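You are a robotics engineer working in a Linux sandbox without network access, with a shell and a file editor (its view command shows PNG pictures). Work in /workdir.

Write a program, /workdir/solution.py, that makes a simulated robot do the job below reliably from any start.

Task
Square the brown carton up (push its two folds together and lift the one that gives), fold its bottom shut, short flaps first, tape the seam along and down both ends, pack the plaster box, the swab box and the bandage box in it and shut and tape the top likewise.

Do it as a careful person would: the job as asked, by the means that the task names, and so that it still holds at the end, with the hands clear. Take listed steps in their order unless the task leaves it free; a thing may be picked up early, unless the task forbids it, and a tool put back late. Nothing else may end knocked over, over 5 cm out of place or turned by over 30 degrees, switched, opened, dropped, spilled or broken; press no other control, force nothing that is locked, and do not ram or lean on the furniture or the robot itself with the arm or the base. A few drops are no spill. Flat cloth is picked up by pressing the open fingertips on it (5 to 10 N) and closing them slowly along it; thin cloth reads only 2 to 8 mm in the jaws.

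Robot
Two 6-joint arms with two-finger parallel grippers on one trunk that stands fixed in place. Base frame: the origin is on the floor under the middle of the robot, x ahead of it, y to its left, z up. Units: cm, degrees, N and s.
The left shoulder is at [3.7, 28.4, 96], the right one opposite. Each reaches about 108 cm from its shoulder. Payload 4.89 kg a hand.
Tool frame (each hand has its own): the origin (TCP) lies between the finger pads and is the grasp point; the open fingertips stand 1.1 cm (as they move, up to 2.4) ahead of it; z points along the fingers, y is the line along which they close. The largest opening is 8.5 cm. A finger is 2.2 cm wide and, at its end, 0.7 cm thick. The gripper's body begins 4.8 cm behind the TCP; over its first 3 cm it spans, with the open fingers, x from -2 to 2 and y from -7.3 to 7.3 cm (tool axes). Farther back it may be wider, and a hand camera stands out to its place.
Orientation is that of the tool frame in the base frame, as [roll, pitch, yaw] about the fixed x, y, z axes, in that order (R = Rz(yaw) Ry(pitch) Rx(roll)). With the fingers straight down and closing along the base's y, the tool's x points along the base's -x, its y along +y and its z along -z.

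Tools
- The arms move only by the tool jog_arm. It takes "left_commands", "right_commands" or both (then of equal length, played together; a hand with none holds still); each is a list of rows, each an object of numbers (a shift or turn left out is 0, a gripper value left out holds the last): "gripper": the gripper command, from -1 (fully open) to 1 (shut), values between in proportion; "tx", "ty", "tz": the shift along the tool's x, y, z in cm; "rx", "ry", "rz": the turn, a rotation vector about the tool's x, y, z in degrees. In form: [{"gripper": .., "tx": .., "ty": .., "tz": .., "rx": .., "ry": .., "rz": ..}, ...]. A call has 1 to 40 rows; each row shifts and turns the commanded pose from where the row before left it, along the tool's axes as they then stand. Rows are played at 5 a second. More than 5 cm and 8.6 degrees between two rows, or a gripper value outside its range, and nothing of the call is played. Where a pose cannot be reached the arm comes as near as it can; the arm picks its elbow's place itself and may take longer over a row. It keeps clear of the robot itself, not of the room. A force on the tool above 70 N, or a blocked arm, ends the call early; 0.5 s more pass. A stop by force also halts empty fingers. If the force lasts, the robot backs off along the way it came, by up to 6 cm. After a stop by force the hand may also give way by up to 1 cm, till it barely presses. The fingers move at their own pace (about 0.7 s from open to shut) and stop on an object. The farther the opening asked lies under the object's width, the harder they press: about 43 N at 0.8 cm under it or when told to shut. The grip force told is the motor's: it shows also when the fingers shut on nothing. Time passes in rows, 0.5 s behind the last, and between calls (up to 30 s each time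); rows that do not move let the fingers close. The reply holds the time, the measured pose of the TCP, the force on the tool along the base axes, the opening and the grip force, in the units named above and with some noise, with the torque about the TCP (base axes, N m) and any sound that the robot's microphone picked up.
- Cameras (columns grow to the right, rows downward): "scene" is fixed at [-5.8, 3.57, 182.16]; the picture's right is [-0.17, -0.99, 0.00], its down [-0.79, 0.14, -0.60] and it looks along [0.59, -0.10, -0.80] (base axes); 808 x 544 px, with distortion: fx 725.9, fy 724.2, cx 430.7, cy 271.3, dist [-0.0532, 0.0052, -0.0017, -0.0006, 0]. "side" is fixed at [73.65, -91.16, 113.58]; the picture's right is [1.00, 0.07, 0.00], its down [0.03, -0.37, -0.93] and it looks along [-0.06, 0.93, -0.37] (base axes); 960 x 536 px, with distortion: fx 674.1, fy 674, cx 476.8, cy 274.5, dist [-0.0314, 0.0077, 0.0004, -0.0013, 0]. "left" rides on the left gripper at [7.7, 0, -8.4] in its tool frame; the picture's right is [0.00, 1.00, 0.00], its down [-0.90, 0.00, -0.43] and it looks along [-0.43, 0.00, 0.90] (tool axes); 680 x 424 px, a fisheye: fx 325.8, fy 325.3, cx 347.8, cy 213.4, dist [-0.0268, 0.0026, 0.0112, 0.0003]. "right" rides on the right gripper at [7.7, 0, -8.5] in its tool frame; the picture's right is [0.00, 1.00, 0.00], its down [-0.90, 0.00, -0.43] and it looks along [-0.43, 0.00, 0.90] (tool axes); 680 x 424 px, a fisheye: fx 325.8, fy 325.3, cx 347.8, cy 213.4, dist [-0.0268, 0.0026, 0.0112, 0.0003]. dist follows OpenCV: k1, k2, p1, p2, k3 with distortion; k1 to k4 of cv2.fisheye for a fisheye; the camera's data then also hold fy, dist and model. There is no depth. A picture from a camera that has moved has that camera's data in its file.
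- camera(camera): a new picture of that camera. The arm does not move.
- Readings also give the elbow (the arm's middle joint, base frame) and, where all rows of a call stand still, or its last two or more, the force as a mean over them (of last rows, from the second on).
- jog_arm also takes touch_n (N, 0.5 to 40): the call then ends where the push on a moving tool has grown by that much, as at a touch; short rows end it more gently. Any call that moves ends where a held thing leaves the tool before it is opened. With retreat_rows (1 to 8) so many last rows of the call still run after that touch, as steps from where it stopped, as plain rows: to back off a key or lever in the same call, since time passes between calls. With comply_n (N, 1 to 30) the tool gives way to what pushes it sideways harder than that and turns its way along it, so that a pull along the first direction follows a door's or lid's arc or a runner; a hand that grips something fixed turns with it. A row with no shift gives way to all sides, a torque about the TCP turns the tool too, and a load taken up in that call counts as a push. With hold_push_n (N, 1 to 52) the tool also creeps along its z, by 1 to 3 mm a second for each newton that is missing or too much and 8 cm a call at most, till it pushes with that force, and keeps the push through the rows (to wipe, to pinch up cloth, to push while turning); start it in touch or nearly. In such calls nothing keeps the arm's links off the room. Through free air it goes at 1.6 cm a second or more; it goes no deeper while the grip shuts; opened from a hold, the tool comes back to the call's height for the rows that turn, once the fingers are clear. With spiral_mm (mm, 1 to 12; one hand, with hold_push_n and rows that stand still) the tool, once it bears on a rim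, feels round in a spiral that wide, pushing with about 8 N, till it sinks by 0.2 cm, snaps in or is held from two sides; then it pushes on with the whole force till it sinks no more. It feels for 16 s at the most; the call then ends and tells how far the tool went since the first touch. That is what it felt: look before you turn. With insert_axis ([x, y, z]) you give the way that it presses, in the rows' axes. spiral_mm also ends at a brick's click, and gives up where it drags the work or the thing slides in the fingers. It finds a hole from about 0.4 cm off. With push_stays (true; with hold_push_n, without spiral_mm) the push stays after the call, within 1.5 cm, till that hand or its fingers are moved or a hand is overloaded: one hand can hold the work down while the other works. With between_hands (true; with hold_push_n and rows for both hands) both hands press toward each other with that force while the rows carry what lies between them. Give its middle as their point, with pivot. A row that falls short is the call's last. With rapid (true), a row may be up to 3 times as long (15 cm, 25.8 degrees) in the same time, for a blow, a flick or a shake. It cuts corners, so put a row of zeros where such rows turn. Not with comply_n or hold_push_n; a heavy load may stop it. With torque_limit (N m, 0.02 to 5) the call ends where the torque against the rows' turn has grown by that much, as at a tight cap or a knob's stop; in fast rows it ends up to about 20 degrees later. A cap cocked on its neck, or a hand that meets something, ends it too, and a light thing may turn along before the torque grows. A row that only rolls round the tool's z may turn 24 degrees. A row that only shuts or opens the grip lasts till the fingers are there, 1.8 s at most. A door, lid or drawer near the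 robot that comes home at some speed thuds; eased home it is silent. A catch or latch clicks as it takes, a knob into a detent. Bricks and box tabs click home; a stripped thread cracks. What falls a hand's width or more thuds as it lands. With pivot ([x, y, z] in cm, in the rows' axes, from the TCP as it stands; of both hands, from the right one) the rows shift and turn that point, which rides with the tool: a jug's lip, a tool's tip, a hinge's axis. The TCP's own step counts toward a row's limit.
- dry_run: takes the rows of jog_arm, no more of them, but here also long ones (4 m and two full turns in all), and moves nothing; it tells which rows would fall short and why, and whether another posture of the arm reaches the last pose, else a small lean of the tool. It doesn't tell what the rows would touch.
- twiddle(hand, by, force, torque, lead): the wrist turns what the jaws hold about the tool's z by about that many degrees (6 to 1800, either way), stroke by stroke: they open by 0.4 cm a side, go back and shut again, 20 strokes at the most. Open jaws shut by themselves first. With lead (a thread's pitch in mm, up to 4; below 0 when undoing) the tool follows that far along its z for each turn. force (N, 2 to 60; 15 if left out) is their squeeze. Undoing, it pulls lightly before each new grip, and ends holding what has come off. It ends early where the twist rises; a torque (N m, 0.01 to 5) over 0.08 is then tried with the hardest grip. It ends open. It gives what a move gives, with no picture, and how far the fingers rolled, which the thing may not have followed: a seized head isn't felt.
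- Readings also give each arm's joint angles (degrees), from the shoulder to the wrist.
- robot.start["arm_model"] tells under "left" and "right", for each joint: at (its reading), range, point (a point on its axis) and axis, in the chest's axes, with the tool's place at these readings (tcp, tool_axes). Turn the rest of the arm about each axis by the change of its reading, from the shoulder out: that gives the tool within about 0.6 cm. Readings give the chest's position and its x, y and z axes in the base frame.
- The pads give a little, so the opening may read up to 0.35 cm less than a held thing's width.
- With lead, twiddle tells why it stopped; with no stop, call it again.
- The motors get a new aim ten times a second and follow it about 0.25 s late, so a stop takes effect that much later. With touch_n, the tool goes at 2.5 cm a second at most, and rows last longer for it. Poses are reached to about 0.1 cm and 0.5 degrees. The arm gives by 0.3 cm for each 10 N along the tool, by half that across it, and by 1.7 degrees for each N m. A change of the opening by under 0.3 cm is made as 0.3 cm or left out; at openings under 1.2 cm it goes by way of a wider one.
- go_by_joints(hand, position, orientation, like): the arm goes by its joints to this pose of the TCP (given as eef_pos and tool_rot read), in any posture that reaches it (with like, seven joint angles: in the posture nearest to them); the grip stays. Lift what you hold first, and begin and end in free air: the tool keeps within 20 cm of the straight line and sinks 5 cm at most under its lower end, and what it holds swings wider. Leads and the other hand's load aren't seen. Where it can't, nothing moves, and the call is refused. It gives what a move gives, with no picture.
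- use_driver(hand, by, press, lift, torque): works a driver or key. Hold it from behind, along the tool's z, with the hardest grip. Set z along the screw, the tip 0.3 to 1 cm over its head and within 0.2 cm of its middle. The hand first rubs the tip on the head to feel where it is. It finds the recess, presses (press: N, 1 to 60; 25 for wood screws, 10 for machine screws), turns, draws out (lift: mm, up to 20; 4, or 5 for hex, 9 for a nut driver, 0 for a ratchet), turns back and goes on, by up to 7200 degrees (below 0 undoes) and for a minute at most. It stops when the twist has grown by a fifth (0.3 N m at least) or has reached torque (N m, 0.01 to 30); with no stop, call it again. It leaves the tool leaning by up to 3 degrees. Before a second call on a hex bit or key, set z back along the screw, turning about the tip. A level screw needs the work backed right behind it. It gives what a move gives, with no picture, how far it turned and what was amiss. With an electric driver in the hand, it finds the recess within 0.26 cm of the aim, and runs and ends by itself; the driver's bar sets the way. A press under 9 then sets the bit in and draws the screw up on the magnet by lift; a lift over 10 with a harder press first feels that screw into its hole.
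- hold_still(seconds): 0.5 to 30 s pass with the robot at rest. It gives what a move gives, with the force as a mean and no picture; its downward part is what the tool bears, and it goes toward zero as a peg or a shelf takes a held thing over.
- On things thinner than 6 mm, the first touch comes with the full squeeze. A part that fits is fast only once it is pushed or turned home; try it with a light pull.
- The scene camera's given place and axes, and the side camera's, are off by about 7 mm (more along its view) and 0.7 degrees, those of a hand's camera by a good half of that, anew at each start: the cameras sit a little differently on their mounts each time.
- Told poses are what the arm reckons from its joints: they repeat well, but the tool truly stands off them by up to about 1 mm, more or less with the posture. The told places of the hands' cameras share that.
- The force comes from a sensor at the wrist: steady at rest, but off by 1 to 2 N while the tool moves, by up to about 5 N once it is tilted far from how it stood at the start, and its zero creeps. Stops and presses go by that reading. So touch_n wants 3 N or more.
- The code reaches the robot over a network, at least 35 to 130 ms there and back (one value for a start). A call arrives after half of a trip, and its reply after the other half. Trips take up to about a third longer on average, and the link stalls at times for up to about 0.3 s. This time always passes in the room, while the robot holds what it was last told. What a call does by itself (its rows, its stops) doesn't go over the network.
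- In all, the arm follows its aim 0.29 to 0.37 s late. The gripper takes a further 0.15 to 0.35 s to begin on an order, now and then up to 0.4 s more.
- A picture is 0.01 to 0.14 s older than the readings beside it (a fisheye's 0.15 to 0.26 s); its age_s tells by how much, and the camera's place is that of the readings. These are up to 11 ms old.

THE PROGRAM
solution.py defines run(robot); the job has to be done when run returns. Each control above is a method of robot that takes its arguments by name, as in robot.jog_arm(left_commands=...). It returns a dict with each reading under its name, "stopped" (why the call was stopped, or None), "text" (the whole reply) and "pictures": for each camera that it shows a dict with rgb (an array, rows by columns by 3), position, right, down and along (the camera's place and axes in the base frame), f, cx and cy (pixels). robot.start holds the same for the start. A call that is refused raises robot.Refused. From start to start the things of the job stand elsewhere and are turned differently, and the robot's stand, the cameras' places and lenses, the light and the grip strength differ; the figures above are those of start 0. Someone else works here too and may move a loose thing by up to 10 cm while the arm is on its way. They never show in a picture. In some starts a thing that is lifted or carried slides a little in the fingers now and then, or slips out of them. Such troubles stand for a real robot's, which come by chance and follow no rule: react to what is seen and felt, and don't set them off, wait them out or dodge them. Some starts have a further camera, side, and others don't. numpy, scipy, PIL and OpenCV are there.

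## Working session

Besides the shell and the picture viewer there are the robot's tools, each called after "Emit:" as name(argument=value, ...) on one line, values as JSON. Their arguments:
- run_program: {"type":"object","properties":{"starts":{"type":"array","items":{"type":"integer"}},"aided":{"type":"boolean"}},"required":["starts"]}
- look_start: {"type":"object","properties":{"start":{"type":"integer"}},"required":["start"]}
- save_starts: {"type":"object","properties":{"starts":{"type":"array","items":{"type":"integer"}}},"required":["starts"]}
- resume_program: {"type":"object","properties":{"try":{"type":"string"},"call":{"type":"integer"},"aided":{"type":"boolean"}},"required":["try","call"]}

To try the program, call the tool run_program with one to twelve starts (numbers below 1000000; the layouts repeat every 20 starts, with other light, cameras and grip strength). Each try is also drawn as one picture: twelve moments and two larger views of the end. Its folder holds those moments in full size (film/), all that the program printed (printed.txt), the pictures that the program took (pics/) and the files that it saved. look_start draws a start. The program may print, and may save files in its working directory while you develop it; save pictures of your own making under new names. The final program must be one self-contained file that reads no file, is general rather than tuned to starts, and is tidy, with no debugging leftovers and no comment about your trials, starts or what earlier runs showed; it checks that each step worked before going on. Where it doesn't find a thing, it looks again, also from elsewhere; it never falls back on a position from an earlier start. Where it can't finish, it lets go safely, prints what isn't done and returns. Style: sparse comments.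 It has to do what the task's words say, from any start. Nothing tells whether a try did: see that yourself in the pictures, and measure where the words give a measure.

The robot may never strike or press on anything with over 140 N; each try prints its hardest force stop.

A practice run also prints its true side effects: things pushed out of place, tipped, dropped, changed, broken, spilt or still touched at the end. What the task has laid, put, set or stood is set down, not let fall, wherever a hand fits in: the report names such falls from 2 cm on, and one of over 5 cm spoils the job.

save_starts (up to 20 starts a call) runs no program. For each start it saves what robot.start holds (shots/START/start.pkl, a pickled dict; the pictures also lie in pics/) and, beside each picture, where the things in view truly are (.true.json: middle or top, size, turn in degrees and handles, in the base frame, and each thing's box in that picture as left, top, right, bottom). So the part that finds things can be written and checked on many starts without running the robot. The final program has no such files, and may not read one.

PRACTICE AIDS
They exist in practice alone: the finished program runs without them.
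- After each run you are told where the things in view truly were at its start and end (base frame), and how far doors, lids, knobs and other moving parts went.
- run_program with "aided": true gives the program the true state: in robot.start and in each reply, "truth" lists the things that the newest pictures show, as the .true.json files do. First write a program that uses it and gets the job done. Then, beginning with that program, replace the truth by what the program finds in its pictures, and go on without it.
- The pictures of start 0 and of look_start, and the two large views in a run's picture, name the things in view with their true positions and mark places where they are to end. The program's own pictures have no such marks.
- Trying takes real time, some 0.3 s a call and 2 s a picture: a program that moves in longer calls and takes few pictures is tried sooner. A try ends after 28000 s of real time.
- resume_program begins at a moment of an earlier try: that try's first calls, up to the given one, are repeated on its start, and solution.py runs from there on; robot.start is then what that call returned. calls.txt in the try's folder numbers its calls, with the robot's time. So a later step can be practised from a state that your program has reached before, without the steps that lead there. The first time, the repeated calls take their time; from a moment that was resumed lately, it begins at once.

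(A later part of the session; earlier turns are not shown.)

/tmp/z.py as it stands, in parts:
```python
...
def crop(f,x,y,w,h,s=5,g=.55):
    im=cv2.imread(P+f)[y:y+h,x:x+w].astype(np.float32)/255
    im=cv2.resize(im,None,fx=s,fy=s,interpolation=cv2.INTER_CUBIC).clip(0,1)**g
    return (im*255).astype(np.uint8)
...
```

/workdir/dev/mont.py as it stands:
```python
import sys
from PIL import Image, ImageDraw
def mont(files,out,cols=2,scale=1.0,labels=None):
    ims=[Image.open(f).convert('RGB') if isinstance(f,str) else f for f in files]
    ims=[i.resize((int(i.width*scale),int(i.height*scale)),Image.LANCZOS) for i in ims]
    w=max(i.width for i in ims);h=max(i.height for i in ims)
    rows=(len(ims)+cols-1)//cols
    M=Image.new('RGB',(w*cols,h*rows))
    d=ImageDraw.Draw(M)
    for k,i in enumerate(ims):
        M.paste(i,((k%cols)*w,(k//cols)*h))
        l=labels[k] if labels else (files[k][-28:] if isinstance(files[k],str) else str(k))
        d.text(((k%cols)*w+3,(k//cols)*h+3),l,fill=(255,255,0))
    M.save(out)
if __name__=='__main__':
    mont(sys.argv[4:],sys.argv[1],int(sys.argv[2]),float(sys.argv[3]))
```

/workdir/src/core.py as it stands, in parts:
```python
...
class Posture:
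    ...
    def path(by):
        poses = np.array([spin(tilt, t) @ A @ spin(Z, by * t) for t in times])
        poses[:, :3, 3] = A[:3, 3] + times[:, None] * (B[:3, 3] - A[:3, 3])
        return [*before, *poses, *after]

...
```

View /tmp/end0.png

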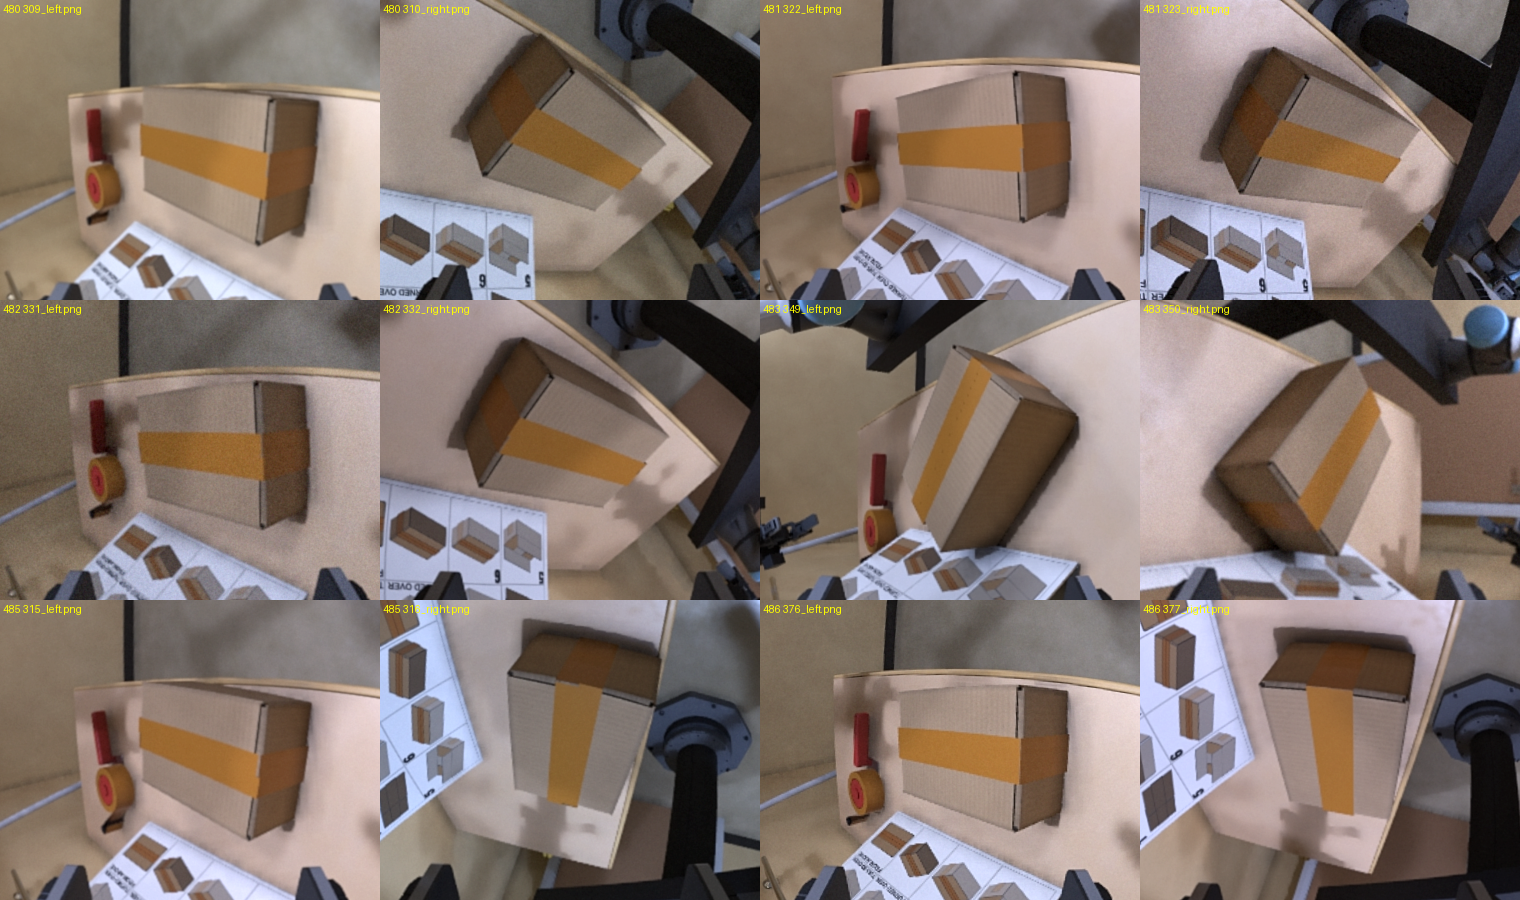

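View /tmp/end1.png

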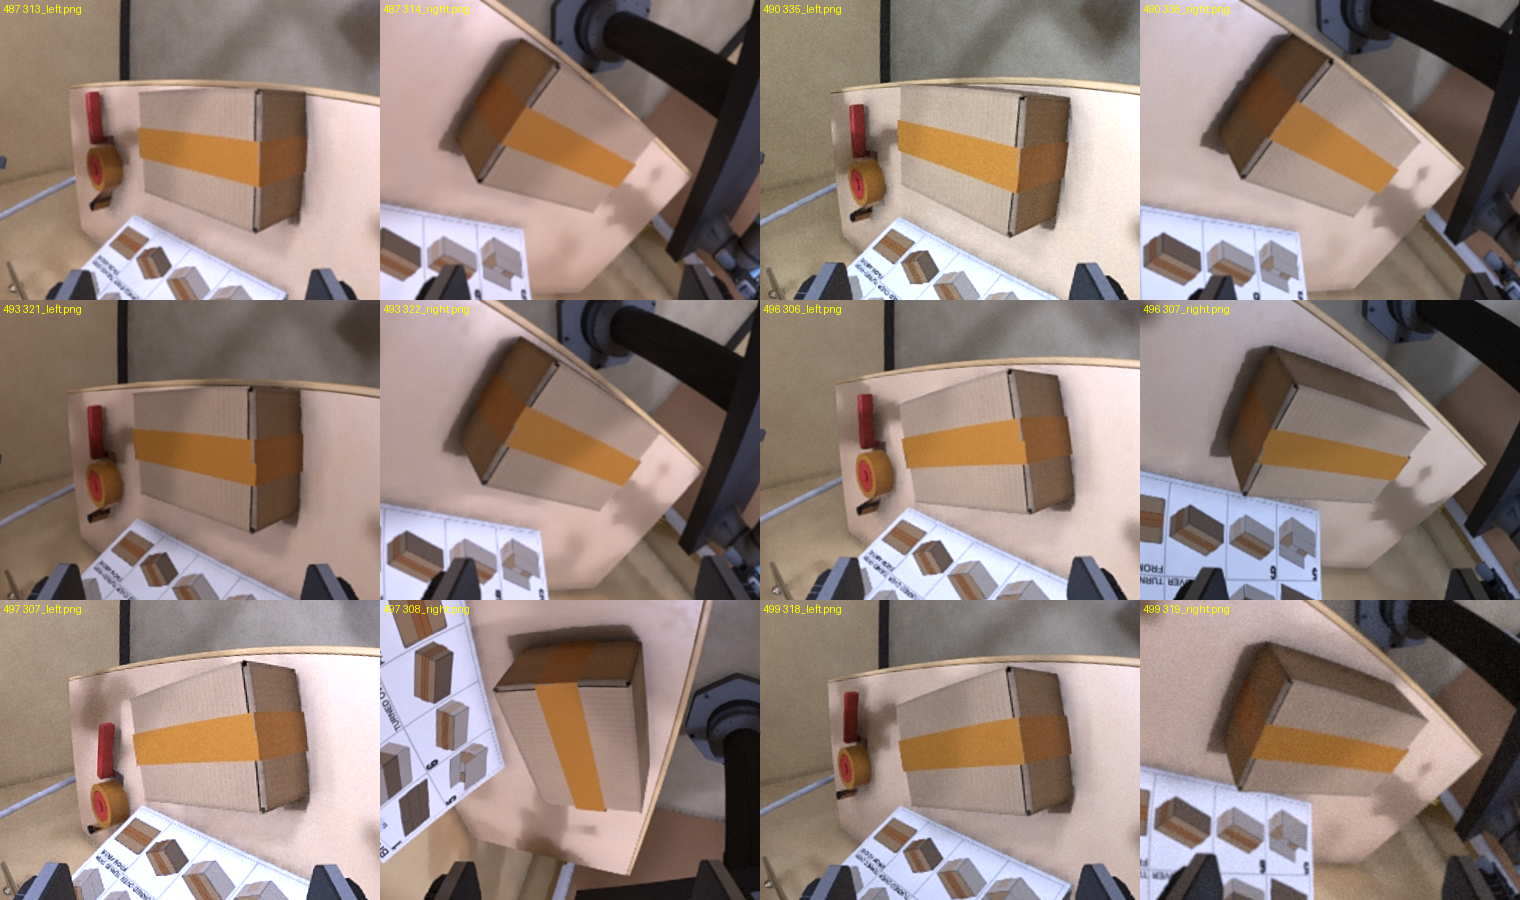

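```bash
cd /workdir; ls runs/071_start483/pics/*.png | tail -8; python3 - <<'E'
import glob,sys,os
sys.path.insert(0,'dev')
from mont import mont
from PIL import Image, ImageEnhance
d='runs/071_start483'
fs=sorted(glob.glob(d+'/pics/*.png'))
a=Image.open(d+'/pics/349_left.png').convert('RGB').crop((290,20,490,170)).resize((800,600),Image.LANCZOS)
b=Image.open(d+'/film/11_698s.png').convert('RGB')
mont([a,b],'/tmp/e483.png',2,1.0,['349_left zoom','end'])
E
sed -n 1,3p runs/071_start486/calls.txt; ls runs/071_start480/pics/*.png | xargs -n1 basename | tr '\n' ' '; echo;  ls runs/071_start486/pics/*.png | xargs -n1 basename | tr '\n' ' '
```

```text
runs/071_start483/pics/297_left.png
runs/071_start483/pics/300_right.png
runs/071_start483/pics/303_right.png
runs/071_start483/pics/314_left.png
runs/071_start483/pics/345_left.png
runs/071_start483/pics/346_right.png
runs/071_start483/pics/349_left.png
runs/071_start483/pics/350_right.png
1 2.0 s dry_run
2 5.5 s jog_arm
3 5.6 s camera
000_left.png 000_right.png 000_scene.png 000_side.png 004_left.png 005_right.png 009_left.png 010_right.png 041_left.png 042_right.png 061_left.png 062_right.png 082_right.png 083_left.png 087_right.png 090_right.png 099_left.png 131_left.png 132_right.png 146_left.png 147_right.png 162_left.png 163_right.png 170_left.png 171_right.png 175_left.png 178_left.png 193_left.png 194_right.png 197_left.png 200_left.png 215_left.png 216_right.png 219_left.png 222_left.png 237_left.png 238_right.png 241_left.png 242_right.png 260_right.png 261_left.png 264_right.png 267_right.png 270_right.png 280_left.png 309_left.png 310_right.png 
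000_left.png 000_right.png 000_scene.png 000_side.png 004_left.png 005_right.png 009_left.png 010_right.png 041_left.png 042_right.png 062_left.png 063_right.png 083_right.png 084_left.png 088_right.png 091_right.png 100_left.png 128_right.png 146_right.png 149_right.png 152_right.png 170_left.png 171_right.png 184_left.png 185_right.png 202_left.png 203_right.png 211_left.png 212_right.png 215_left.png 218_left.png 228_left.png 229_right.png 232_left.png 235_left.png 250_left.png 251_right.png 254_left.png 257_left.png 271_left.png 272_right.png 275_left.png 279_left.png 288_left.png 289_right.png 292_left.png 295_left.png 310_left.png 311_right.png 314_left.png 315_right.png 332_right.png 333_left.png 336_right.png 339_right.png 347_left.png 376_left.png 377_right.png 
```

View /tmp/e483.png

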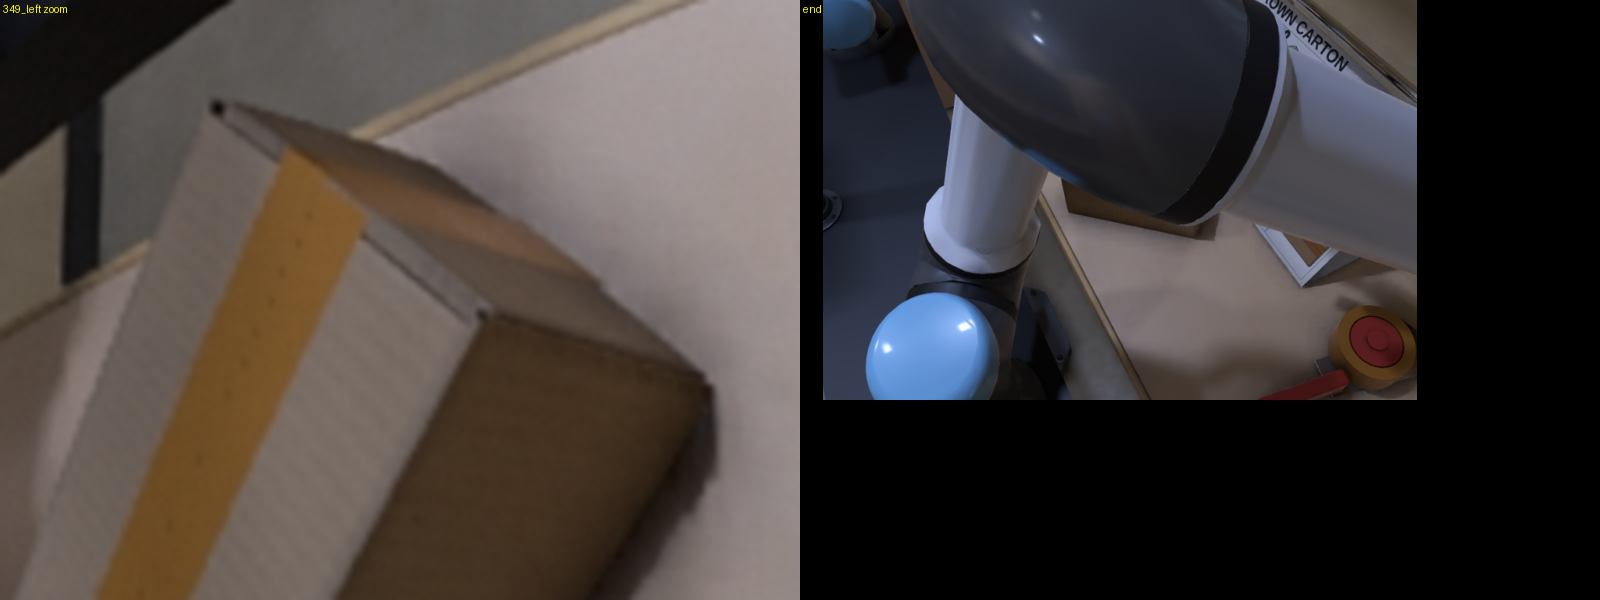

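Emit:
run_program(starts=[504,508,509,511,512,514,515,518,523,543])

```text
start 504: the program ran to its end; ended at 661 s after 283 calls; force stops 0; side effects: none; picture: runs/072_start504/film.png
truly, at the start (base frame, cm): brown carton middle [65.0, -18.4, 72.2], turned -51.0 degrees; plaster box middle [39.7, 4.4, 73.6], turned 57.0 degrees; brown carton inside top [61.7, -21.0, 79.8], turned -51.0 degrees; swab box middle [49.3, 2.2, 73.9], turned -134.0 degrees; bandage box middle [59.0, 12.6, 73.8], turned 91.0 degrees; brown carton front bottom flap middle [58.3, -23.8, 72.2], turned to 0.0 degrees (shut 90.0, open 0.0); brown carton left bottom flap middle [56.4, -20.9, 72.8], turned to 0.0 degrees (shut 90.0, open 0.0); brown carton back bottom flap middle [67.7, -35.5, 73.1], turned to 0.0 degrees (shut 90.0, open 0.0); brown carton right bottom flap middle [70.3, -37.9, 72.4], turned to -0.0 degrees (shut 90.0, open 0.0); brown carton left wall middle [62.7, -15.7, 72.8], turned to 2.0 degrees (shut 90.0, open 0.0); brown carton back wall middle [74.4, -30.0, 73.1], turned to 178.0 degrees (shut 90.0, open 0.0); brown carton right wall middle [76.7, -32.7, 72.4], turned to 2.0 degrees (shut 90.0, open 0.0); brown carton left top flap middle [69.1, -10.5, 72.8], turned to 0.0 degrees (shut 90.0, open 0.0); brown carton front top flap middle [71.7, -12.9, 72.2], turned to 0.0 degrees (shut 90.0, open 0.0); brown carton back top flap middle [81.1, -24.5, 73.1], turned to 0.0 degrees (shut 90.0, open 0.0); brown carton right top flap middle [83.0, -27.5, 72.4], turned to -0.0 degrees (shut 90.0, open 0.0)
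truly, at the end (base frame, cm): brown carton middle [64.6, -11.3, 77.0], turned -47.0 degrees; plaster box middle [62.0, -20.4, 74.3], turned -46.0 degrees; brown carton inside top [59.0, -16.5, 72.8], turned -47.0 degrees; swab box middle [55.8, -13.7, 74.6], turned -46.0 degrees; bandage box middle [62.2, -20.7, 77.7], turned 134.0 degrees; brown carton left top flap middle [54.2, -11.2, 81.4], turned to 90.0 degrees (shut 90.0, open 0.0); brown carton right top flap middle [64.1, -22.1, 81.4], turned to 90.0 degrees (shut 90.0, open 0.0); brown carton left wall middle [51.5, -8.5, 77.0], turned to 88.3 degrees (shut 90.0, open 0.0); brown carton right wall middle [66.7, -24.9, 77.0], turned to 88.3 degrees (shut 90.0, open 0.0); brown carton back top flap middle [56.4, -19.4, 81.8], turned to 90.1 degrees (shut 90.0, open 0.0); brown carton front top flap middle [61.8, -13.9, 81.8], turned to 90.3 degrees (shut 90.0, open 0.0); brown carton left bottom flap middle [54.2, -11.2, 72.5], turned to 89.7 degrees (shut 90.0, open 0.0); brown carton right bottom flap middle [64.1, -22.1, 72.5], turned to 89.7 degrees (shut 90.0, open 0.0); brown carton back wall middle [53.6, -22.0, 77.0], turned to 91.7 degrees (shut 90.0, open 0.0); red tape gun middle [92.9, -40.8, 74.9], turned 49.0 degrees; brown carton back bottom flap middle [56.4, -19.4, 72.2], turned to 90.0 degrees (shut 90.0, open 0.0)
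truly, parts that move: brown carton front bottom flap turns from 90 (shut) to 0 (open) degrees: 0 at the start, -1.5 to 90.6 on the way, 90 at the end; brown carton left bottom flap turns from 90 (shut) to 0 (open) degrees: 0 at the start, 0 to 101.5 on the way, 89.7 at the end; brown carton back bottom flap turns from 90 (shut) to 0 (open) degrees: 0 at the start, -1.5 to 90.3 on the way, 90 at the end; brown carton right bottom flap turns from 90 (shut) to 0 (open) degrees: -0 at the start, -0 to 93.7 on the way, 89.7 at the end; brown carton left wall turns from 90 (shut) to 0 (open) degrees: 2 at the start, 2 to 134.9 on the way, 88.3 at the end; brown carton back wall turns from 90 (shut) to 0 (open) degrees: 178 at the start, 45.1 to 178 on the way, 91.7 at the end; brown carton right wall turns from 90 (shut) to 0 (open) degrees: 2 at the start, 2 to 134.9 on the way, 88.3 at the end; brown carton left top flap turns from 90 (shut) to 0 (open) degrees: 0 at the start, 0 to 97.9 on the way, 90 at the end
The carton is packed, and taped at both ends.

start 508: the program ran to its end; ended at 637 s after 276 calls; force stops 0; side effects: none; picture: runs/072_start508/film.png
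truly, at the start (base frame, cm): brown carton middle [71.5, -13.7, 72.2], turned -40.0 degrees; plaster box middle [43.4, 11.0, 73.6], turned -46.0 degrees; brown carton inside top [68.8, -16.9, 79.8], turned -40.0 degrees; swab box middle [49.1, 19.6, 73.9], turned -16.0 degrees; bandage box middle [57.9, 26.6, 73.8], turned 175.0 degrees; brown carton left bottom flap middle [63.5, -17.7, 72.8], turned to 0.0 degrees (shut 90.0, open 0.0); brown carton front bottom flap middle [65.9, -20.3, 72.2], turned to 0.0 degrees (shut 90.0, open 0.0); brown carton back bottom flap middle [77.4, -29.9, 73.1], turned to 0.0 degrees (shut 90.0, open 0.0); brown carton left wall middle [68.8, -11.4, 72.8], turned to 2.0 degrees (shut 90.0, open 0.0); brown carton right bottom flap middle [80.3, -31.9, 72.4], turned to -0.0 degrees (shut 90.0, open 0.0); brown carton back wall middle [82.9, -23.3, 73.1], turned to 178.0 degrees (shut 90.0, open 0.0); brown carton right wall middle [85.6, -25.6, 72.4], turned to 2.0 degrees (shut 90.0, open 0.0); brown carton left top flap middle [74.1, -5.1, 72.8], turned to 0.0 degrees (shut 90.0, open 0.0); brown carton front top flap middle [77.1, -7.1, 72.2], turned to 0.0 degrees (shut 90.0, open 0.0); brown carton back top flap middle [88.5, -16.7, 73.1], turned to 0.0 degrees (shut 90.0, open 0.0); brown carton right top flap middle [90.9, -19.3, 72.4], turned to -0.0 degrees (shut 90.0, open 0.0)
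truly, at the end (base frame, cm): brown carton middle [71.5, -4.1, 77.0], turned -45.0 degrees; plaster box middle [69.6, -13.0, 74.3], turned -43.0 degrees; brown carton inside top [66.1, -9.6, 72.8], turned -45.0 degrees; swab box middle [62.3, -6.2, 74.6], turned 136.0 degrees; bandage box middle [69.1, -12.7, 77.7], turned 136.0 degrees; brown carton left top flap middle [61.0, -4.5, 81.4], turned to 90.0 degrees (shut 90.0, open 0.0); brown carton right top flap middle [71.4, -14.9, 81.4], turned to 90.0 degrees (shut 90.0, open 0.0); brown carton left wall middle [58.2, -1.8, 77.0], turned to 88.9 degrees (shut 90.0, open 0.0); brown carton right wall middle [74.1, -17.5, 77.0], turned to 88.9 degrees (shut 90.0, open 0.0); brown carton back top flap middle [63.6, -12.5, 81.8], turned to 90.1 degrees (shut 90.0, open 0.0); brown carton front top flap middle [68.8, -6.8, 81.8], turned to 90.3 degrees (shut 90.0, open 0.0); brown carton back wall middle [60.9, -15.2, 77.0], turned to 91.1 degrees (shut 90.0, open 0.0); brown carton left bottom flap middle [61.0, -4.5, 72.5], turned to 89.7 degrees (shut 90.0, open 0.0); brown carton right bottom flap middle [71.4, -14.9, 72.5], turned to 89.7 degrees (shut 90.0, open 0.0); brown carton back bottom flap middle [63.6, -12.5, 72.2], turned to 90.0 degrees (shut 90.0, open 0.0); brown carton front bottom flap middle [68.8, -6.8, 72.2], turned to 90.0 degrees (shut 90.0, open 0.0)
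truly, parts that move: brown carton left bottom flap turns from 90 (shut) to 0 (open) degrees: 0 at the start, 0 to 100.5 on the way, 89.7 at the end; brown carton front bottom flap turns from 90 (shut) to 0 (open) degrees: 0 at the start, -1.4 to 90.5 on the way, 90 at the end; brown carton back bottom flap turns from 90 (shut) to 0 (open) degrees: 0 at the start, -1.5 to 90.3 on the way, 90 at the end; brown carton left wall turns from 90 (shut) to 0 (open) degrees: 2 at the start, 2 to 134.9 on the way, 88.9 at the end; brown carton right bottom flap turns from 90 (shut) to 0 (open) degrees: -0 at the start, -0 to 92.8 on the way, 89.7 at the end; brown carton back wall turns from 90 (shut) to 0 (open) degrees: 178 at the start, 45.1 to 178 on the way, 91.1 at the end; brown carton right wall turns from 90 (shut) to 0 (open) degrees: 2 at the start, 2 to 134.9 on the way, 88.9 at the end; brown carton left top flap turns from 90 (shut) to 0 (open) degrees: 0 at the start, 0 to 97.7 on the way, 90 at the end
The carton is packed, and taped at both ends.

start 509: the program ran to its end; ended at 702 s after 289 calls; force stops 0; side effects: none; picture: runs/072_start509/film.png
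truly, at the start (base frame, cm): brown carton middle [75.0, -13.7, 72.2], turned -35.0 degrees; plaster box middle [48.2, 4.8, 73.6], turned -97.0 degrees; brown carton inside top [72.6, -17.2, 79.8], turned -35.0 degrees; swab box middle [58.9, 9.9, 73.9], turned -44.0 degrees; bandage box middle [69.1, 14.5, 73.8], turned -7.0 degrees; brown carton left bottom flap middle [67.4, -18.4, 72.8], turned to 0.0 degrees (shut 90.0, open 0.0); brown carton front bottom flap middle [70.0, -20.8, 72.2], turned to 0.0 degrees (shut 90.0, open 0.0); brown carton left top flap middle [76.9, -5.0, 72.8], turned to 0.0 degrees (shut 90.0, open 0.0); brown carton left wall middle [72.1, -11.7, 72.8], turned to 2.0 degrees (shut 90.0, open 0.0); brown carton back bottom flap middle [82.3, -29.4, 73.1], turned to 0.0 degrees (shut 90.0, open 0.0); brown carton front top flap middle [80.0, -6.7, 72.2], turned to 0.0 degrees (shut 90.0, open 0.0); brown carton right bottom flap middle [85.4, -31.1, 72.4], turned to -0.0 degrees (shut 90.0, open 0.0)
truly, at the end (base frame, cm): brown carton middle [76.7, -9.8, 77.0], turned -43.0 degrees; plaster box middle [75.4, -18.8, 74.3], turned 137.0 degrees; brown carton inside top [71.4, -15.4, 72.8], turned -43.0 degrees; swab box middle [68.1, -11.7, 74.6], turned -43.0 degrees; bandage box middle [75.3, -18.2, 77.7], turned -42.0 degrees; brown carton left top flap middle [66.0, -10.4, 81.4], turned to 90.0 degrees (shut 90.0, open 0.0); brown carton right top flap middle [76.8, -20.5, 81.4], turned to 90.0 degrees (shut 90.0, open 0.0); brown carton left wall middle [63.2, -7.8, 77.0], turned to 90.0 degrees (shut 90.0, open 0.0); brown carton right wall middle [79.6, -23.1, 77.0], turned to 90.0 degrees (shut 90.0, open 0.0); brown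 carton back top flap middle [68.8, -18.2, 81.8], turned to 90.1 degrees (shut 90.0, open 0.0); brown carton front top flap middle [74.1, -12.6, 81.8], turned to 90.3 degrees (shut 90.0, open 0.0); brown carton left bottom flap middle [66.0, -10.4, 72.5], turned to 89.7 degrees (shut 90.0, open 0.0); brown carton back wall middle [66.2, -21.0, 77.0], turned to 90.0 degrees (shut 90.0, open 0.0); brown carton right bottom flap middle [76.8, -20.5, 72.5], turned to 89.7 degrees (shut 90.0, open 0.0); brown carton back bottom flap middle [68.8, -18.2, 72.2], turned to 90.0 degrees (shut 90.0, open 0.0); brown carton front bottom flap middle [74.1, -12.6, 72.2], turned to 90.0 degrees (shut 90.0, open 0.0)
truly, parts that move: brown carton left bottom flap turns from 90 (shut) to 0 (open) degrees: 0 at the start, 0 to 99 on the way, 89.7 at the end; brown carton front bottom flap turns from 90 (shut) to 0 (open) degrees: 0 at the start, -1.5 to 90.6 on the way, 90 at the end; brown carton left top flap turns from 90 (shut) to 0 (open) degrees: 0 at the start, 0 to 96.6 on the way, 90 at the end; brown carton left wall turns from 90 (shut) to 0 (open) degrees: 2 at the start, 2 to 134.6 on the way, 90 at the end; brown carton back bottom flap turns from 90 (shut) to 0 (open) degrees: 0 at the start, -1.5 to 90.3 on the way, 90 at the end; brown carton front top flap turns from 90 (shut) to 0 (open) degrees: 0 at the start, -42.4 to 90.3 on the way, 90.3 at the end; brown carton right bottom flap turns from 90 (shut) to 0 (open) degrees: -0 at the start, -0 to 96.8 on the way, 89.7 at the end; brown carton right wall turns from 90 (shut) to 0 (open) degrees: 2 at the start, 2 to 134.6 on the way, 90 at the end
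The carton is packed, and taped at both ends.

start 511: the program ran to its end; ended at 620 s after 272 calls; force stops 0; side effects: none; picture: runs/072_start511/film.png
truly, at the start (base frame, cm): brown carton middle [68.1, -10.5, 72.2], turned -45.0 degrees; plaster box middle [41.5, 4.3, 73.6], turned 129.0 degrees; brown carton inside top [65.1, -13.5, 79.8], turned -45.0 degrees; swab box middle [45.9, 14.4, 73.9], turned -44.0 degrees; bandage box middle [60.9, 18.6, 73.8], turned -77.0 degrees; carton leaflet middle [86.5, 3.0, 85.3], turned -43.0 degrees; brown carton front bottom flap middle [62.0, -16.6, 72.2], turned to 0.0 degrees (shut 90.0, open 0.0); brown carton left bottom flap middle [59.8, -13.8, 72.8], turned to 0.0 degrees (shut 90.0, open 0.0); brown carton back bottom flap middle [72.6, -27.2, 73.1], turned to 0.0 degrees (shut 90.0, open 0.0); brown carton left top flap middle [71.5, -2.2, 72.8], turned to 0.0 degrees (shut 90.0, open 0.0); brown carton right bottom flap middle [75.3, -29.4, 72.4], turned to -0.0 degrees (shut 90.0, open 0.0); brown carton front top flap middle [74.2, -4.4, 72.2], turned to 0.0 degrees (shut 90.0, open 0.0); brown carton left wall middle [65.6, -8.0, 72.8], turned to 2.0 degrees (shut 90.0, open 0.0); brown carton back wall middle [78.7, -21.1, 73.1], turned to 178.0 degrees (shut 90.0, open 0.0); brown carton back top flap middle [84.8, -15.0, 73.1], turned to 0.0 degrees (shut 90.0, open 0.0)
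truly, at the end (base frame, cm): brown carton middle [65.5, -5.6, 77.0], turned -46.0 degrees; plaster box middle [63.4, -15.1, 74.3], turned 134.0 degrees; brown carton inside top [60.0, -11.0, 72.8], turned -46.0 degrees; swab box middle [56.6, -7.6, 74.6], turned -46.0 degrees; bandage box middle [63.3, -14.6, 77.7], turned 135.0 degrees; brown carton left top flap middle [54.9, -5.8, 81.4], turned to 90.0 degrees (shut 90.0, open 0.0); brown carton right top flap middle [65.2, -16.3, 81.4], turned to 90.0 degrees (shut 90.0, open 0.0); brown carton left wall middle [52.2, -3.1, 77.0], turned to 89.4 degrees (shut 90.0, open 0.0); brown carton right wall middle [67.9, -19.1, 77.0], turned to 89.4 degrees (shut 90.0, open 0.0); brown carton back top flap middle [57.3, -13.8, 81.8], turned to 90.1 degrees (shut 90.0, open 0.0); brown carton front top flap middle [62.8, -8.3, 81.8], turned to 90.3 degrees (shut 90.0, open 0.0); brown carton left bottom flap middle [54.9, -5.8, 72.5], turned to 89.7 degrees (shut 90.0, open 0.0); brown carton right bottom flap middle [65.2, -16.3, 72.5], turned to 89.7 degrees (shut 90.0, open 0.0); brown carton back wall middle [54.6, -16.5, 77.0], turned to 90.6 degrees (shut 90.0, open 0.0); brown carton back bottom flap middle [57.3, -13.8, 72.2], turned to 90.0 degrees (shut 90.0, open 0.0); brown carton front bottom flap middle [62.8, -8.3, 72.2], turned to 90.0 degrees (shut 90.0, open 0.0)
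truly, parts that move: brown carton front bottom flap turns from 90 (shut) to 0 (open) degrees: 0 at the start, -1.4 to 90.6 on the way, 90 at the end; brown carton left bottom flap turns from 90 (shut) to 0 (open) degrees: 0 at the start, 0 to 101.1 on the way, 89.7 at the end; brown carton back bottom flap turns from 90 (shut) to 0 (open) degrees: 0 at the start, -4 to 90.3 on the way, 90 at the end; brown carton left top flap turns from 90 (shut) to 0 (open) degrees: 0 at the start, 0 to 96.5 on the way, 90 at the end; brown carton right bottom flap turns from 90 (shut) to 0 (open) degrees: -0 at the start, -0 to 98.1 on the way, 89.7 at the end; brown carton front top flap turns from 90 (shut) to 0 (open) degrees: 0 at the start, -32.4 to 90.3 on the way, 90.3 at the end; brown carton left wall turns from 90 (shut) to 0 (open) degrees: 2 at the start, 2 to 134.7 on the way, 89.4 at the end; brown carton back wall turns from 90 (shut) to 0 (open) degrees: 178 at the start, 45.3 to 178 on the way, 90.6 at the end
The carton is packed, and taped at both ends.

start 512: the program ran to its end; ended at 681 s after 286 calls; force stops 0; side effects: none; picture: runs/072_start512/film.png
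truly, at the start (base frame, cm): brown carton middle [73.0, -10.3, 72.2], turned -40.0 degrees; plaster box middle [48.7, 4.9, 73.6], turned 133.0 degrees; brown carton inside top [70.3, -13.6, 79.8], turned -40.0 degrees; swab box middle [52.8, 15.5, 73.9], turned 160.0 degrees; bandage box middle [61.1, 23.9, 73.8], turned -98.0 degrees; brown carton left bottom flap middle [65.1, -14.4, 72.8], turned to 0.0 degrees (shut 90.0, open 0.0); brown carton front bottom flap middle [67.5, -17.0, 72.2], turned to 0.0 degrees (shut 90.0, open 0.0); brown carton left wall middle [70.4, -8.1, 72.8], turned to 2.0 degrees (shut 90.0, open 0.0); brown carton back bottom flap middle [79.0, -26.6, 73.1], turned to 0.0 degrees (shut 90.0, open 0.0); brown carton right bottom flap middle [81.9, -28.6, 72.4], turned to -0.0 degrees (shut 90.0, open 0.0); brown carton back wall middle [84.5, -20.0, 73.1], turned to 178.0 degrees (shut 90.0, open 0.0); brown carton left top flap middle [75.7, -1.8, 72.8], turned to 0.0 degrees (shut 90.0, open 0.0); brown carton front top flap middle [78.6, -3.7, 72.2], turned to 0.0 degrees (shut 90.0, open 0.0); brown carton right wall middle [87.2, -22.3, 72.4], turned to 2.0 degrees (shut 90.0, open 0.0); brown carton back top flap middle [90.1, -13.4, 73.1], turned to 0.0 degrees (shut 90.0, open 0.0); brown carton right top flap middle [92.5, -15.9, 72.4], turned to -0.0 degrees (shut 90.0, open 0.0)
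truly, at the end (base frame, cm): brown carton middle [73.8, -6.9, 77.0], turned -47.0 degrees; plaster box middle [71.5, -16.0, 74.3], turned 133.0 degrees; brown carton inside top [68.2, -12.2, 72.8], turned -47.0 degrees; swab box middle [65.0, -9.2, 74.6], turned -48.0 degrees; bandage box middle [71.4, -15.8, 77.7], turned 133.0 degrees; brown carton left top flap middle [63.2, -6.9, 81.4], turned to 90.0 degrees (shut 90.0, open 0.0); brown carton right top flap middle [73.3, -17.7, 81.4], turned to 90.0 degrees (shut 90.0, open 0.0); brown carton left wall middle [60.6, -4.1, 77.0], turned to 89.2 degrees (shut 90.0, open 0.0); brown carton right wall middle [75.9, -20.4, 77.0], turned to 89.2 degrees (shut 90.0, open 0.0); brown carton back top flap middle [65.5, -15.0, 81.8], turned to 90.1 degrees (shut 90.0, open 0.0); brown carton front top flap middle [71.0, -9.6, 81.8], turned to 90.3 degrees (shut 90.0, open 0.0); brown carton left bottom flap middle [63.2, -6.9, 72.5], turned to 89.7 degrees (shut 90.0, open 0.0); brown carton back wall middle [62.7, -17.6, 77.0], turned to 90.8 degrees (shut 90.0, open 0.0); brown carton right bottom flap middle [73.3, -17.7, 72.5], turned to 89.7 degrees (shut 90.0, open 0.0); brown carton back bottom flap middle [65.5, -15.0, 72.2], turned to 90.0 degrees (shut 90.0, open 0.0); brown carton front bottom flap middle [71.0, -9.6, 72.2], turned to 90.0 degrees (shut 90.0, open 0.0)
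truly, parts that move: brown carton left bottom flap turns from 90 (shut) to 0 (open) degrees: 0 at the start, 0 to 100 on the way, 89.7 at the end; brown carton front bottom flap turns from 90 (shut) to 0 (open) degrees: 0 at the start, -1.4 to 90.5 on the way, 90 at the end; brown carton left wall turns from 90 (shut) to 0 (open) degrees: 2 at the start, 2 to 134.6 on the way, 89.2 at the end; brown carton back bottom flap turns from 90 (shut) to 0 (open) degrees: 0 at the start, -1.7 to 90.3 on the way, 90 at the end; brown carton right bottom flap turns from 90 (shut) to 0 (open) degrees: -0 at the start, -0 to 93 on the way, 89.7 at the end; brown carton back wall turns from 90 (shut) to 0 (open) degrees: 178 at the start, 45.4 to 178 on the way, 90.8 at the end; brown carton left top flap turns from 90 (shut) to 0 (open) degrees: 0 at the start, 0 to 98.4 on the way, 90 at the end; brown carton front top flap turns from 90 (shut) to 0 (open) degrees: 0 at the start, -35.3 to 90.3 on the way, 90.3 at the end
The carton is packed, and taped at both ends.

start 514: the program ran to its end; ended at 754 s after 333 calls; force stops 0; side effects: none; picture: runs/072_start514/film.png
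truly, at the start (base frame, cm): brown carton middle [69.5, -18.0, 72.2], turned -37.0 degrees; plaster box middle [42.3, 2.2, 73.6], turned -38.0 degrees; brown carton inside top [66.9, -21.3, 79.8], turned -37.0 degrees; swab box middle [54.7, 7.8, 73.9], turned 117.0 degrees; bandage box middle [65.1, 14.0, 73.8], turned 121.0 degrees; brown carton back bottom flap middle [76.3, -33.8, 73.1], turned to 0.0 degrees (shut 90.0, open 0.0); brown carton right bottom flap middle [79.3, -35.6, 72.4], turned to -0.0 degrees (shut 90.0, open 0.0); brown carton front bottom flap middle [64.3, -24.9, 72.2], turned to 0.0 degrees (shut 90.0, open 0.0); brown carton left bottom flap middle [61.7, -22.5, 72.8], turned to 0.0 degrees (shut 90.0, open 0.0); brown carton back wall middle [81.5, -26.9, 73.1], turned to 178.0 degrees (shut 90.0, open 0.0); brown carton right wall middle [84.3, -29.0, 72.4], turned to 2.0 degrees (shut 90.0, open 0.0); carton leaflet middle [90.5, 0.7, 85.3], turned -45.0 degrees; brown carton left wall middle [66.6, -15.9, 72.8], turned to 2.0 degrees (shut 90.0, open 0.0); brown carton back top flap middle [86.6, -20.0, 73.1], turned to 0.0 degrees (shut 90.0, open 0.0); brown carton right top flap middle [89.2, -22.4, 72.4], turned to -0.0 degrees (shut 90.0, open 0.0); brown carton left top flap middle [71.6, -9.3, 72.8], turned to 0.0 degrees (shut 90.0, open 0.0)
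truly, at the end (base frame, cm): brown carton middle [68.5, -7.9, 77.0], turned -48.0 degrees; plaster box middle [66.3, -17.2, 74.3], turned -48.0 degrees; brown carton inside top [62.8, -13.0, 72.8], turned -48.0 degrees; swab box middle [59.7, -9.7, 74.6], turned -47.0 degrees; bandage box middle [65.7, -16.5, 77.7], turned 132.0 degrees; brown carton left top flap middle [58.1, -7.6, 81.4], turned to 90.0 degrees (shut 90.0, open 0.0); brown carton right top flap middle [67.7, -18.7, 81.4], turned to 90.0 degrees (shut 90.0, open 0.0); brown carton left wall middle [55.5, -4.8, 77.0], turned to 88.5 degrees (shut 90.0, open 0.0); brown carton right wall middle [70.3, -21.6, 77.0], turned to 88.5 degrees (shut 90.0, open 0.0); brown carton back top flap middle [60.1, -15.9, 81.8], turned to 90.1 degrees (shut 90.0, open 0.0); brown carton front top flap middle [65.7, -10.5, 81.8], turned to 90.3 degrees (shut 90.0, open 0.0); brown carton left bottom flap middle [58.1, -7.6, 72.5], turned to 89.7 degrees (shut 90.0, open 0.0); brown carton back wall middle [57.3, -18.4, 77.0], turned to 91.5 degrees (shut 90.0, open 0.0); brown carton right bottom flap middle [67.7, -18.7, 72.5], turned to 89.7 degrees (shut 90.0, open 0.0); brown carton back bottom flap middle [60.1, -15.9, 72.2], turned to 90.0 degrees (shut 90.0, open 0.0); brown carton front bottom flap middle [65.7, -10.5, 72.2], turned to 90.0 degrees (shut 90.0, open 0.0)
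truly, parts that move: brown carton back bottom flap turns from 90 (shut) to 0 (open) degrees: 0 at the start, -3.1 to 90.3 on the way, 90 at the end; brown carton right bottom flap turns from 90 (shut) to 0 (open) degrees: -0 at the start, -0 to 93.2 on the way, 89.7 at the end; brown carton front bottom flap turns from 90 (shut) to 0 (open) degrees: 0 at the start, -1.5 to 90.6 on the way, 90 at the end; brown carton left bottom flap turns from 90 (shut) to 0 (open) degrees: 0 at the start, 0 to 101 on the way, 89.7 at the end; brown carton back wall turns from 90 (shut) to 0 (open) degrees: 178 at the start, 45.6 to 178 on the way, 91.5 at the end; brown carton right wall turns from 90 (shut) to 0 (open) degrees: 2 at the start, 2 to 134.4 on the way, 88.5 at the end; brown carton left wall turns from 90 (shut) to 0 (open) degrees: 2 at the start, 2 to 134.4 on the way, 88.5 at the end; brown carton back top flap turns from 90 (shut) to 0 (open) degrees: 0 at the start, -40.8 to 90.6 on the way, 90.1 at the end
The carton is packed, and taped at both ends.

start 515: the program ran to its end; ended at 647 s after 283 calls; force stops 0; side effects: none; picture: runs/072_start515/film.png
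truly, at the start (base frame, cm): brown carton middle [77.5, -17.0, 72.2], turned -53.0 degrees; plaster box middle [51.9, 0.7, 73.6], turned 175.0 degrees; brown carton inside top [74.2, -19.5, 79.8], turned -53.0 degrees; swab box middle [56.8, 11.8, 73.9], turned -46.0 degrees; bandage box middle [69.7, 14.1, 73.8], turned 120.0 degrees; brown carton left bottom flap middle [68.8, -19.1, 72.8], turned to 0.0 degrees (shut 90.0, open 0.0); brown carton front bottom flap middle [70.6, -22.2, 72.2], turned to 0.0 degrees (shut 90.0, open 0.0); brown carton left wall middle [75.4, -14.2, 72.8], turned to 2.0 degrees (shut 90.0, open 0.0); brown carton back bottom flap middle [79.7, -34.1, 73.1], turned to 0.0 degrees (shut 90.0, open 0.0); brown carton right bottom flap middle [82.1, -36.7, 72.4], turned to -0.0 degrees (shut 90.0, open 0.0); brown carton back wall middle [86.6, -28.9, 73.1], turned to 178.0 degrees (shut 90.0, open 0.0); brown carton left top flap middle [82.0, -9.2, 72.8], turned to 0.0 degrees (shut 90.0, open 0.0); brown carton front top flap middle [84.4, -11.8, 72.2], turned to 0.0 degrees (shut 90.0, open 0.0); brown carton right wall middle [88.7, -31.7, 72.4], turned to 2.0 degrees (shut 90.0, open 0.0); brown carton back top flap middle [93.4, -23.7, 73.1], turned to 0.0 degrees (shut 90.0, open 0.0); brown carton right top flap middle [95.2, -26.7, 72.4], turned to -0.0 degrees (shut 90.0, open 0.0)
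truly, at the end (base frame, cm): brown carton middle [77.5, -9.6, 77.0], turned -45.0 degrees; plaster box middle [75.9, -18.6, 74.3], turned 135.0 degrees; brown carton inside top [72.1, -15.1, 72.8], turned -45.0 degrees; swab box middle [68.6, -11.5, 74.6], turned -46.0 degrees; bandage box middle [75.6, -18.2, 77.7], turned 136.0 degrees; brown carton left top flap middle [66.7, -9.8, 81.4], turned to 90.0 degrees (shut 90.0, open 0.0); brown carton right top flap middle [77.3, -20.1, 81.4], turned to 90.0 degrees (shut 90.0, open 0.0); brown carton left wall middle [64.1, -7.1, 77.0], turned to 91.1 degrees (shut 90.0, open 0.0); brown carton right wall middle [80.0, -22.8, 77.0], turned to 91.1 degrees (shut 90.0, open 0.0); brown carton back top flap middle [69.2, -17.6, 81.8], turned to 90.1 degrees (shut 90.0, open 0.0); brown carton front top flap middle [74.9, -12.3, 81.8], turned to 90.3 degrees (shut 90.0, open 0.0); brown carton left bottom flap middle [66.7, -9.8, 72.5], turned to 89.7 degrees (shut 90.0, open 0.0); brown carton back wall middle [66.5, -20.3, 77.0], turned to 88.9 degrees (shut 90.0, open 0.0); brown carton right bottom flap middle [77.3, -20.1, 72.5], turned to 89.7 degrees (shut 90.0, open 0.0); brown carton back bottom flap middle [69.2, -17.6, 72.2], turned to 90.0 degrees (shut 90.0, open 0.0); brown carton front bottom flap middle [74.9, -12.3, 72.2], turned to 90.0 degrees (shut 90.0, open 0.0)
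truly, parts that move: brown carton left bottom flap turns from 90 (shut) to 0 (open) degrees: 0 at the start, 0 to 99.6 on the way, 89.7 at the end; brown carton front bottom flap turns from 90 (shut) to 0 (open) degrees: 0 at the start, -0.7 to 90.4 on the way, 90 at the end; brown carton left wall turns from 90 (shut) to 0 (open) degrees: 2 at the start, 2 to 135 on the way, 91.1 at the end; brown carton back bottom flap turns from 90 (shut) to 0 (open) degrees: 0 at the start, -1.5 to 90.3 on the way, 90 at the end; brown carton right bottom flap turns from 90 (shut) to 0 (open) degrees: -0 at the start, -0 to 92.3 on the way, 89.7 at the end; brown carton back wall turns from 90 (shut) to 0 (open) degrees: 178 at the start, 45 to 178 on the way, 88.9 at the end; brown carton left top flap turns from 90 (shut) to 0 (open) degrees: 0 at the start, 0 to 97.4 on the way, 90 at the end; brown carton front top flap turns from 90 (shut) to 0 (open) degrees: 0 at the start, -37.1 to 90.3 on the way, 90.3 at the end
The carton is packed, and taped at both ends.

start 518: the program ran to its end; ended at 655 s after 289 calls; force stops 0; side effects: none; picture: runs/072_start518/film.png
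truly, at the start (base frame, cm): brown carton middle [75.6, -10.6, 72.2], turned -45.0 degrees; plaster box middle [52.7, 2.5, 73.6], turned -45.0 degrees; brown carton inside top [72.7, -13.6, 79.8], turned -45.0 degrees; swab box middle [59.5, 10.3, 73.9], turned 141.0 degrees; bandage box middle [63.1, 19.7, 73.8], turned -144.0 degrees; brown carton front bottom flap middle [69.5, -16.7, 72.2], turned to 0.0 degrees (shut 90.0, open 0.0); brown carton left bottom flap middle [67.3, -14.0, 72.8], turned to 0.0 degrees (shut 90.0, open 0.0); brown carton back bottom flap middle [80.1, -27.3, 73.1], turned to 0.0 degrees (shut 90.0, open 0.0); brown carton right bottom flap middle [82.9, -29.5, 72.4], turned to -0.0 degrees (shut 90.0, open 0.0); brown carton left wall middle [73.1, -8.1, 72.8], turned to 2.0 degrees (shut 90.0, open 0.0); brown carton back wall middle [86.2, -21.2, 73.1], turned to 178.0 degrees (shut 90.0, open 0.0); brown carton right wall middle [88.7, -23.7, 72.4], turned to 2.0 degrees (shut 90.0, open 0.0); brown carton left top flap middle [79.0, -2.3, 72.8], turned to 0.0 degrees (shut 90.0, open 0.0); brown carton front top flap middle [81.7, -4.5, 72.2], turned to 0.0 degrees (shut 90.0, open 0.0); brown carton back top flap middle [92.3, -15.1, 73.1], turned to 0.0 degrees (shut 90.0, open 0.0); brown carton right top flap middle [94.5, -17.9, 72.4], turned to -0.0 degrees (shut 90.0, open 0.0)
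truly, at the end (base frame, cm): brown carton middle [79.1, -12.1, 77.0], turned -50.0 degrees; plaster box middle [76.8, -20.7, 74.3], turned -50.0 degrees; brown carton inside top [73.3, -17.1, 72.8], turned -50.0 degrees; swab box middle [70.3, -13.3, 74.6], turned 131.0 degrees; bandage box middle [76.4, -20.5, 77.7], turned 131.0 degrees; brown carton left top flap middle [68.6, -11.5, 81.4], turned to 90.0 degrees (shut 90.0, open 0.0); brown carton right top flap middle [78.1, -22.8, 81.4], turned to 90.0 degrees (shut 90.0, open 0.0); brown carton left wall middle [66.1, -8.7, 77.0], turned to 89.0 degrees (shut 90.0, open 0.0); brown carton right wall middle [80.6, -25.7, 77.0], turned to 89.0 degrees (shut 90.0, open 0.0); brown carton back top flap middle [70.5, -19.8, 81.8], turned to 90.1 degrees (shut 90.0, open 0.0); brown carton front top flap middle [76.2, -14.6, 81.8], turned to 90.3 degrees (shut 90.0, open 0.0); brown carton back wall middle [67.6, -22.2, 77.0], turned to 91.0 degrees (shut 90.0, open 0.0); brown carton left bottom flap middle [68.6, -11.5, 72.5], turned to 89.7 degrees (shut 90.0, open 0.0); brown carton right bottom flap middle [78.1, -22.8, 72.5], turned to 89.7 degrees (shut 90.0, open 0.0); brown carton back bottom flap middle [70.5, -19.8, 72.2], turned to 90.0 degrees (shut 90.0, open 0.0); brown carton front bottom flap middle [76.2, -14.6, 72.2], turned to 90.0 degrees (shut 90.0, open 0.0)
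truly, parts that move: brown carton front bottom flap turns from 90 (shut) to 0 (open) degrees: 0 at the start, 0 to 90.8 on the way, 90 at the end; brown carton left bottom flap turns from 90 (shut) to 0 (open) degrees: 0 at the start, 0 to 100.9 on the way, 89.7 at the end; brown carton back bottom flap turns from 90 (shut) to 0 (open) degrees: 0 at the start, 0 to 90.3 on the way, 90 at the end; brown carton right bottom flap turns from 90 (shut) to 0 (open) degrees: -0 at the start, -0 to 98.8 on the way, 89.7 at the end; brown carton left wall turns from 90 (shut) to 0 (open) degrees: 2 at the start, 2 to 134.5 on the way, 89 at the end; brown carton back wall turns from 90 (shut) to 0 (open) degrees: 178 at the start, 45.5 to 178 on the way, 91 at the end; brown carton right wall turns from 90 (shut) to 0 (open) degrees: 2 at the start, 2 to 134.5 on the way, 89 at the end; brown carton left top flap turns from 90 (shut) to 0 (open) degrees: 0 at the start, 0 to 97.6 on the way, 90 at the end
The carton is packed, and taped at both ends.

start 523: the program ran to its end; ended at 712 s after 303 calls; force stops 0; side effects: none; picture: runs/072_start523/film.png
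truly, at the start (base frame, cm): brown carton middle [40.9, -14.1, 72.2], turned -99.0 degrees; plaster box middle [31.5, 13.5, 73.6], turned -103.0 degrees; brown carton inside top [36.8, -13.4, 79.8], turned -99.0 degrees; swab box middle [41.6, 7.5, 73.9], turned -87.0 degrees; bandage box middle [52.6, 12.3, 73.8], turned 164.0 degrees; carton leaflet middle [64.5, -23.2, 85.3], turned -90.0 degrees; brown carton back top flap middle [47.2, -30.2, 73.1], turned to 0.0 degrees (shut 90.0, open 0.0); brown carton front top flap middle [49.5, -15.4, 72.2], turned to 0.0 degrees (shut 90.0, open 0.0); brown carton right top flap middle [46.2, -33.6, 72.4], turned to -0.0 degrees (shut 90.0, open 0.0); brown carton back wall middle [38.6, -28.9, 73.1], turned to 178.0 degrees (shut 90.0, open 0.0); brown carton left top flap middle [49.6, -11.9, 72.8], turned to 0.0 degrees (shut 90.0, open 0.0); brown carton right wall middle [38.1, -32.4, 72.4], turned to 2.0 degrees (shut 90.0, open 0.0); brown carton left wall middle [41.5, -10.6, 72.8], turned to 2.0 degrees (shut 90.0, open 0.0); brown carton back bottom flap middle [30.1, -27.6, 73.1], turned to 0.0 degrees (shut 90.0, open 0.0); brown carton right bottom flap middle [29.9, -31.1, 72.4], turned to -0.0 degrees (shut 90.0, open 0.0); brown carton front bottom flap middle [32.4, -12.8, 72.2], turned to 0.0 degrees (shut 90.0, open 0.0)
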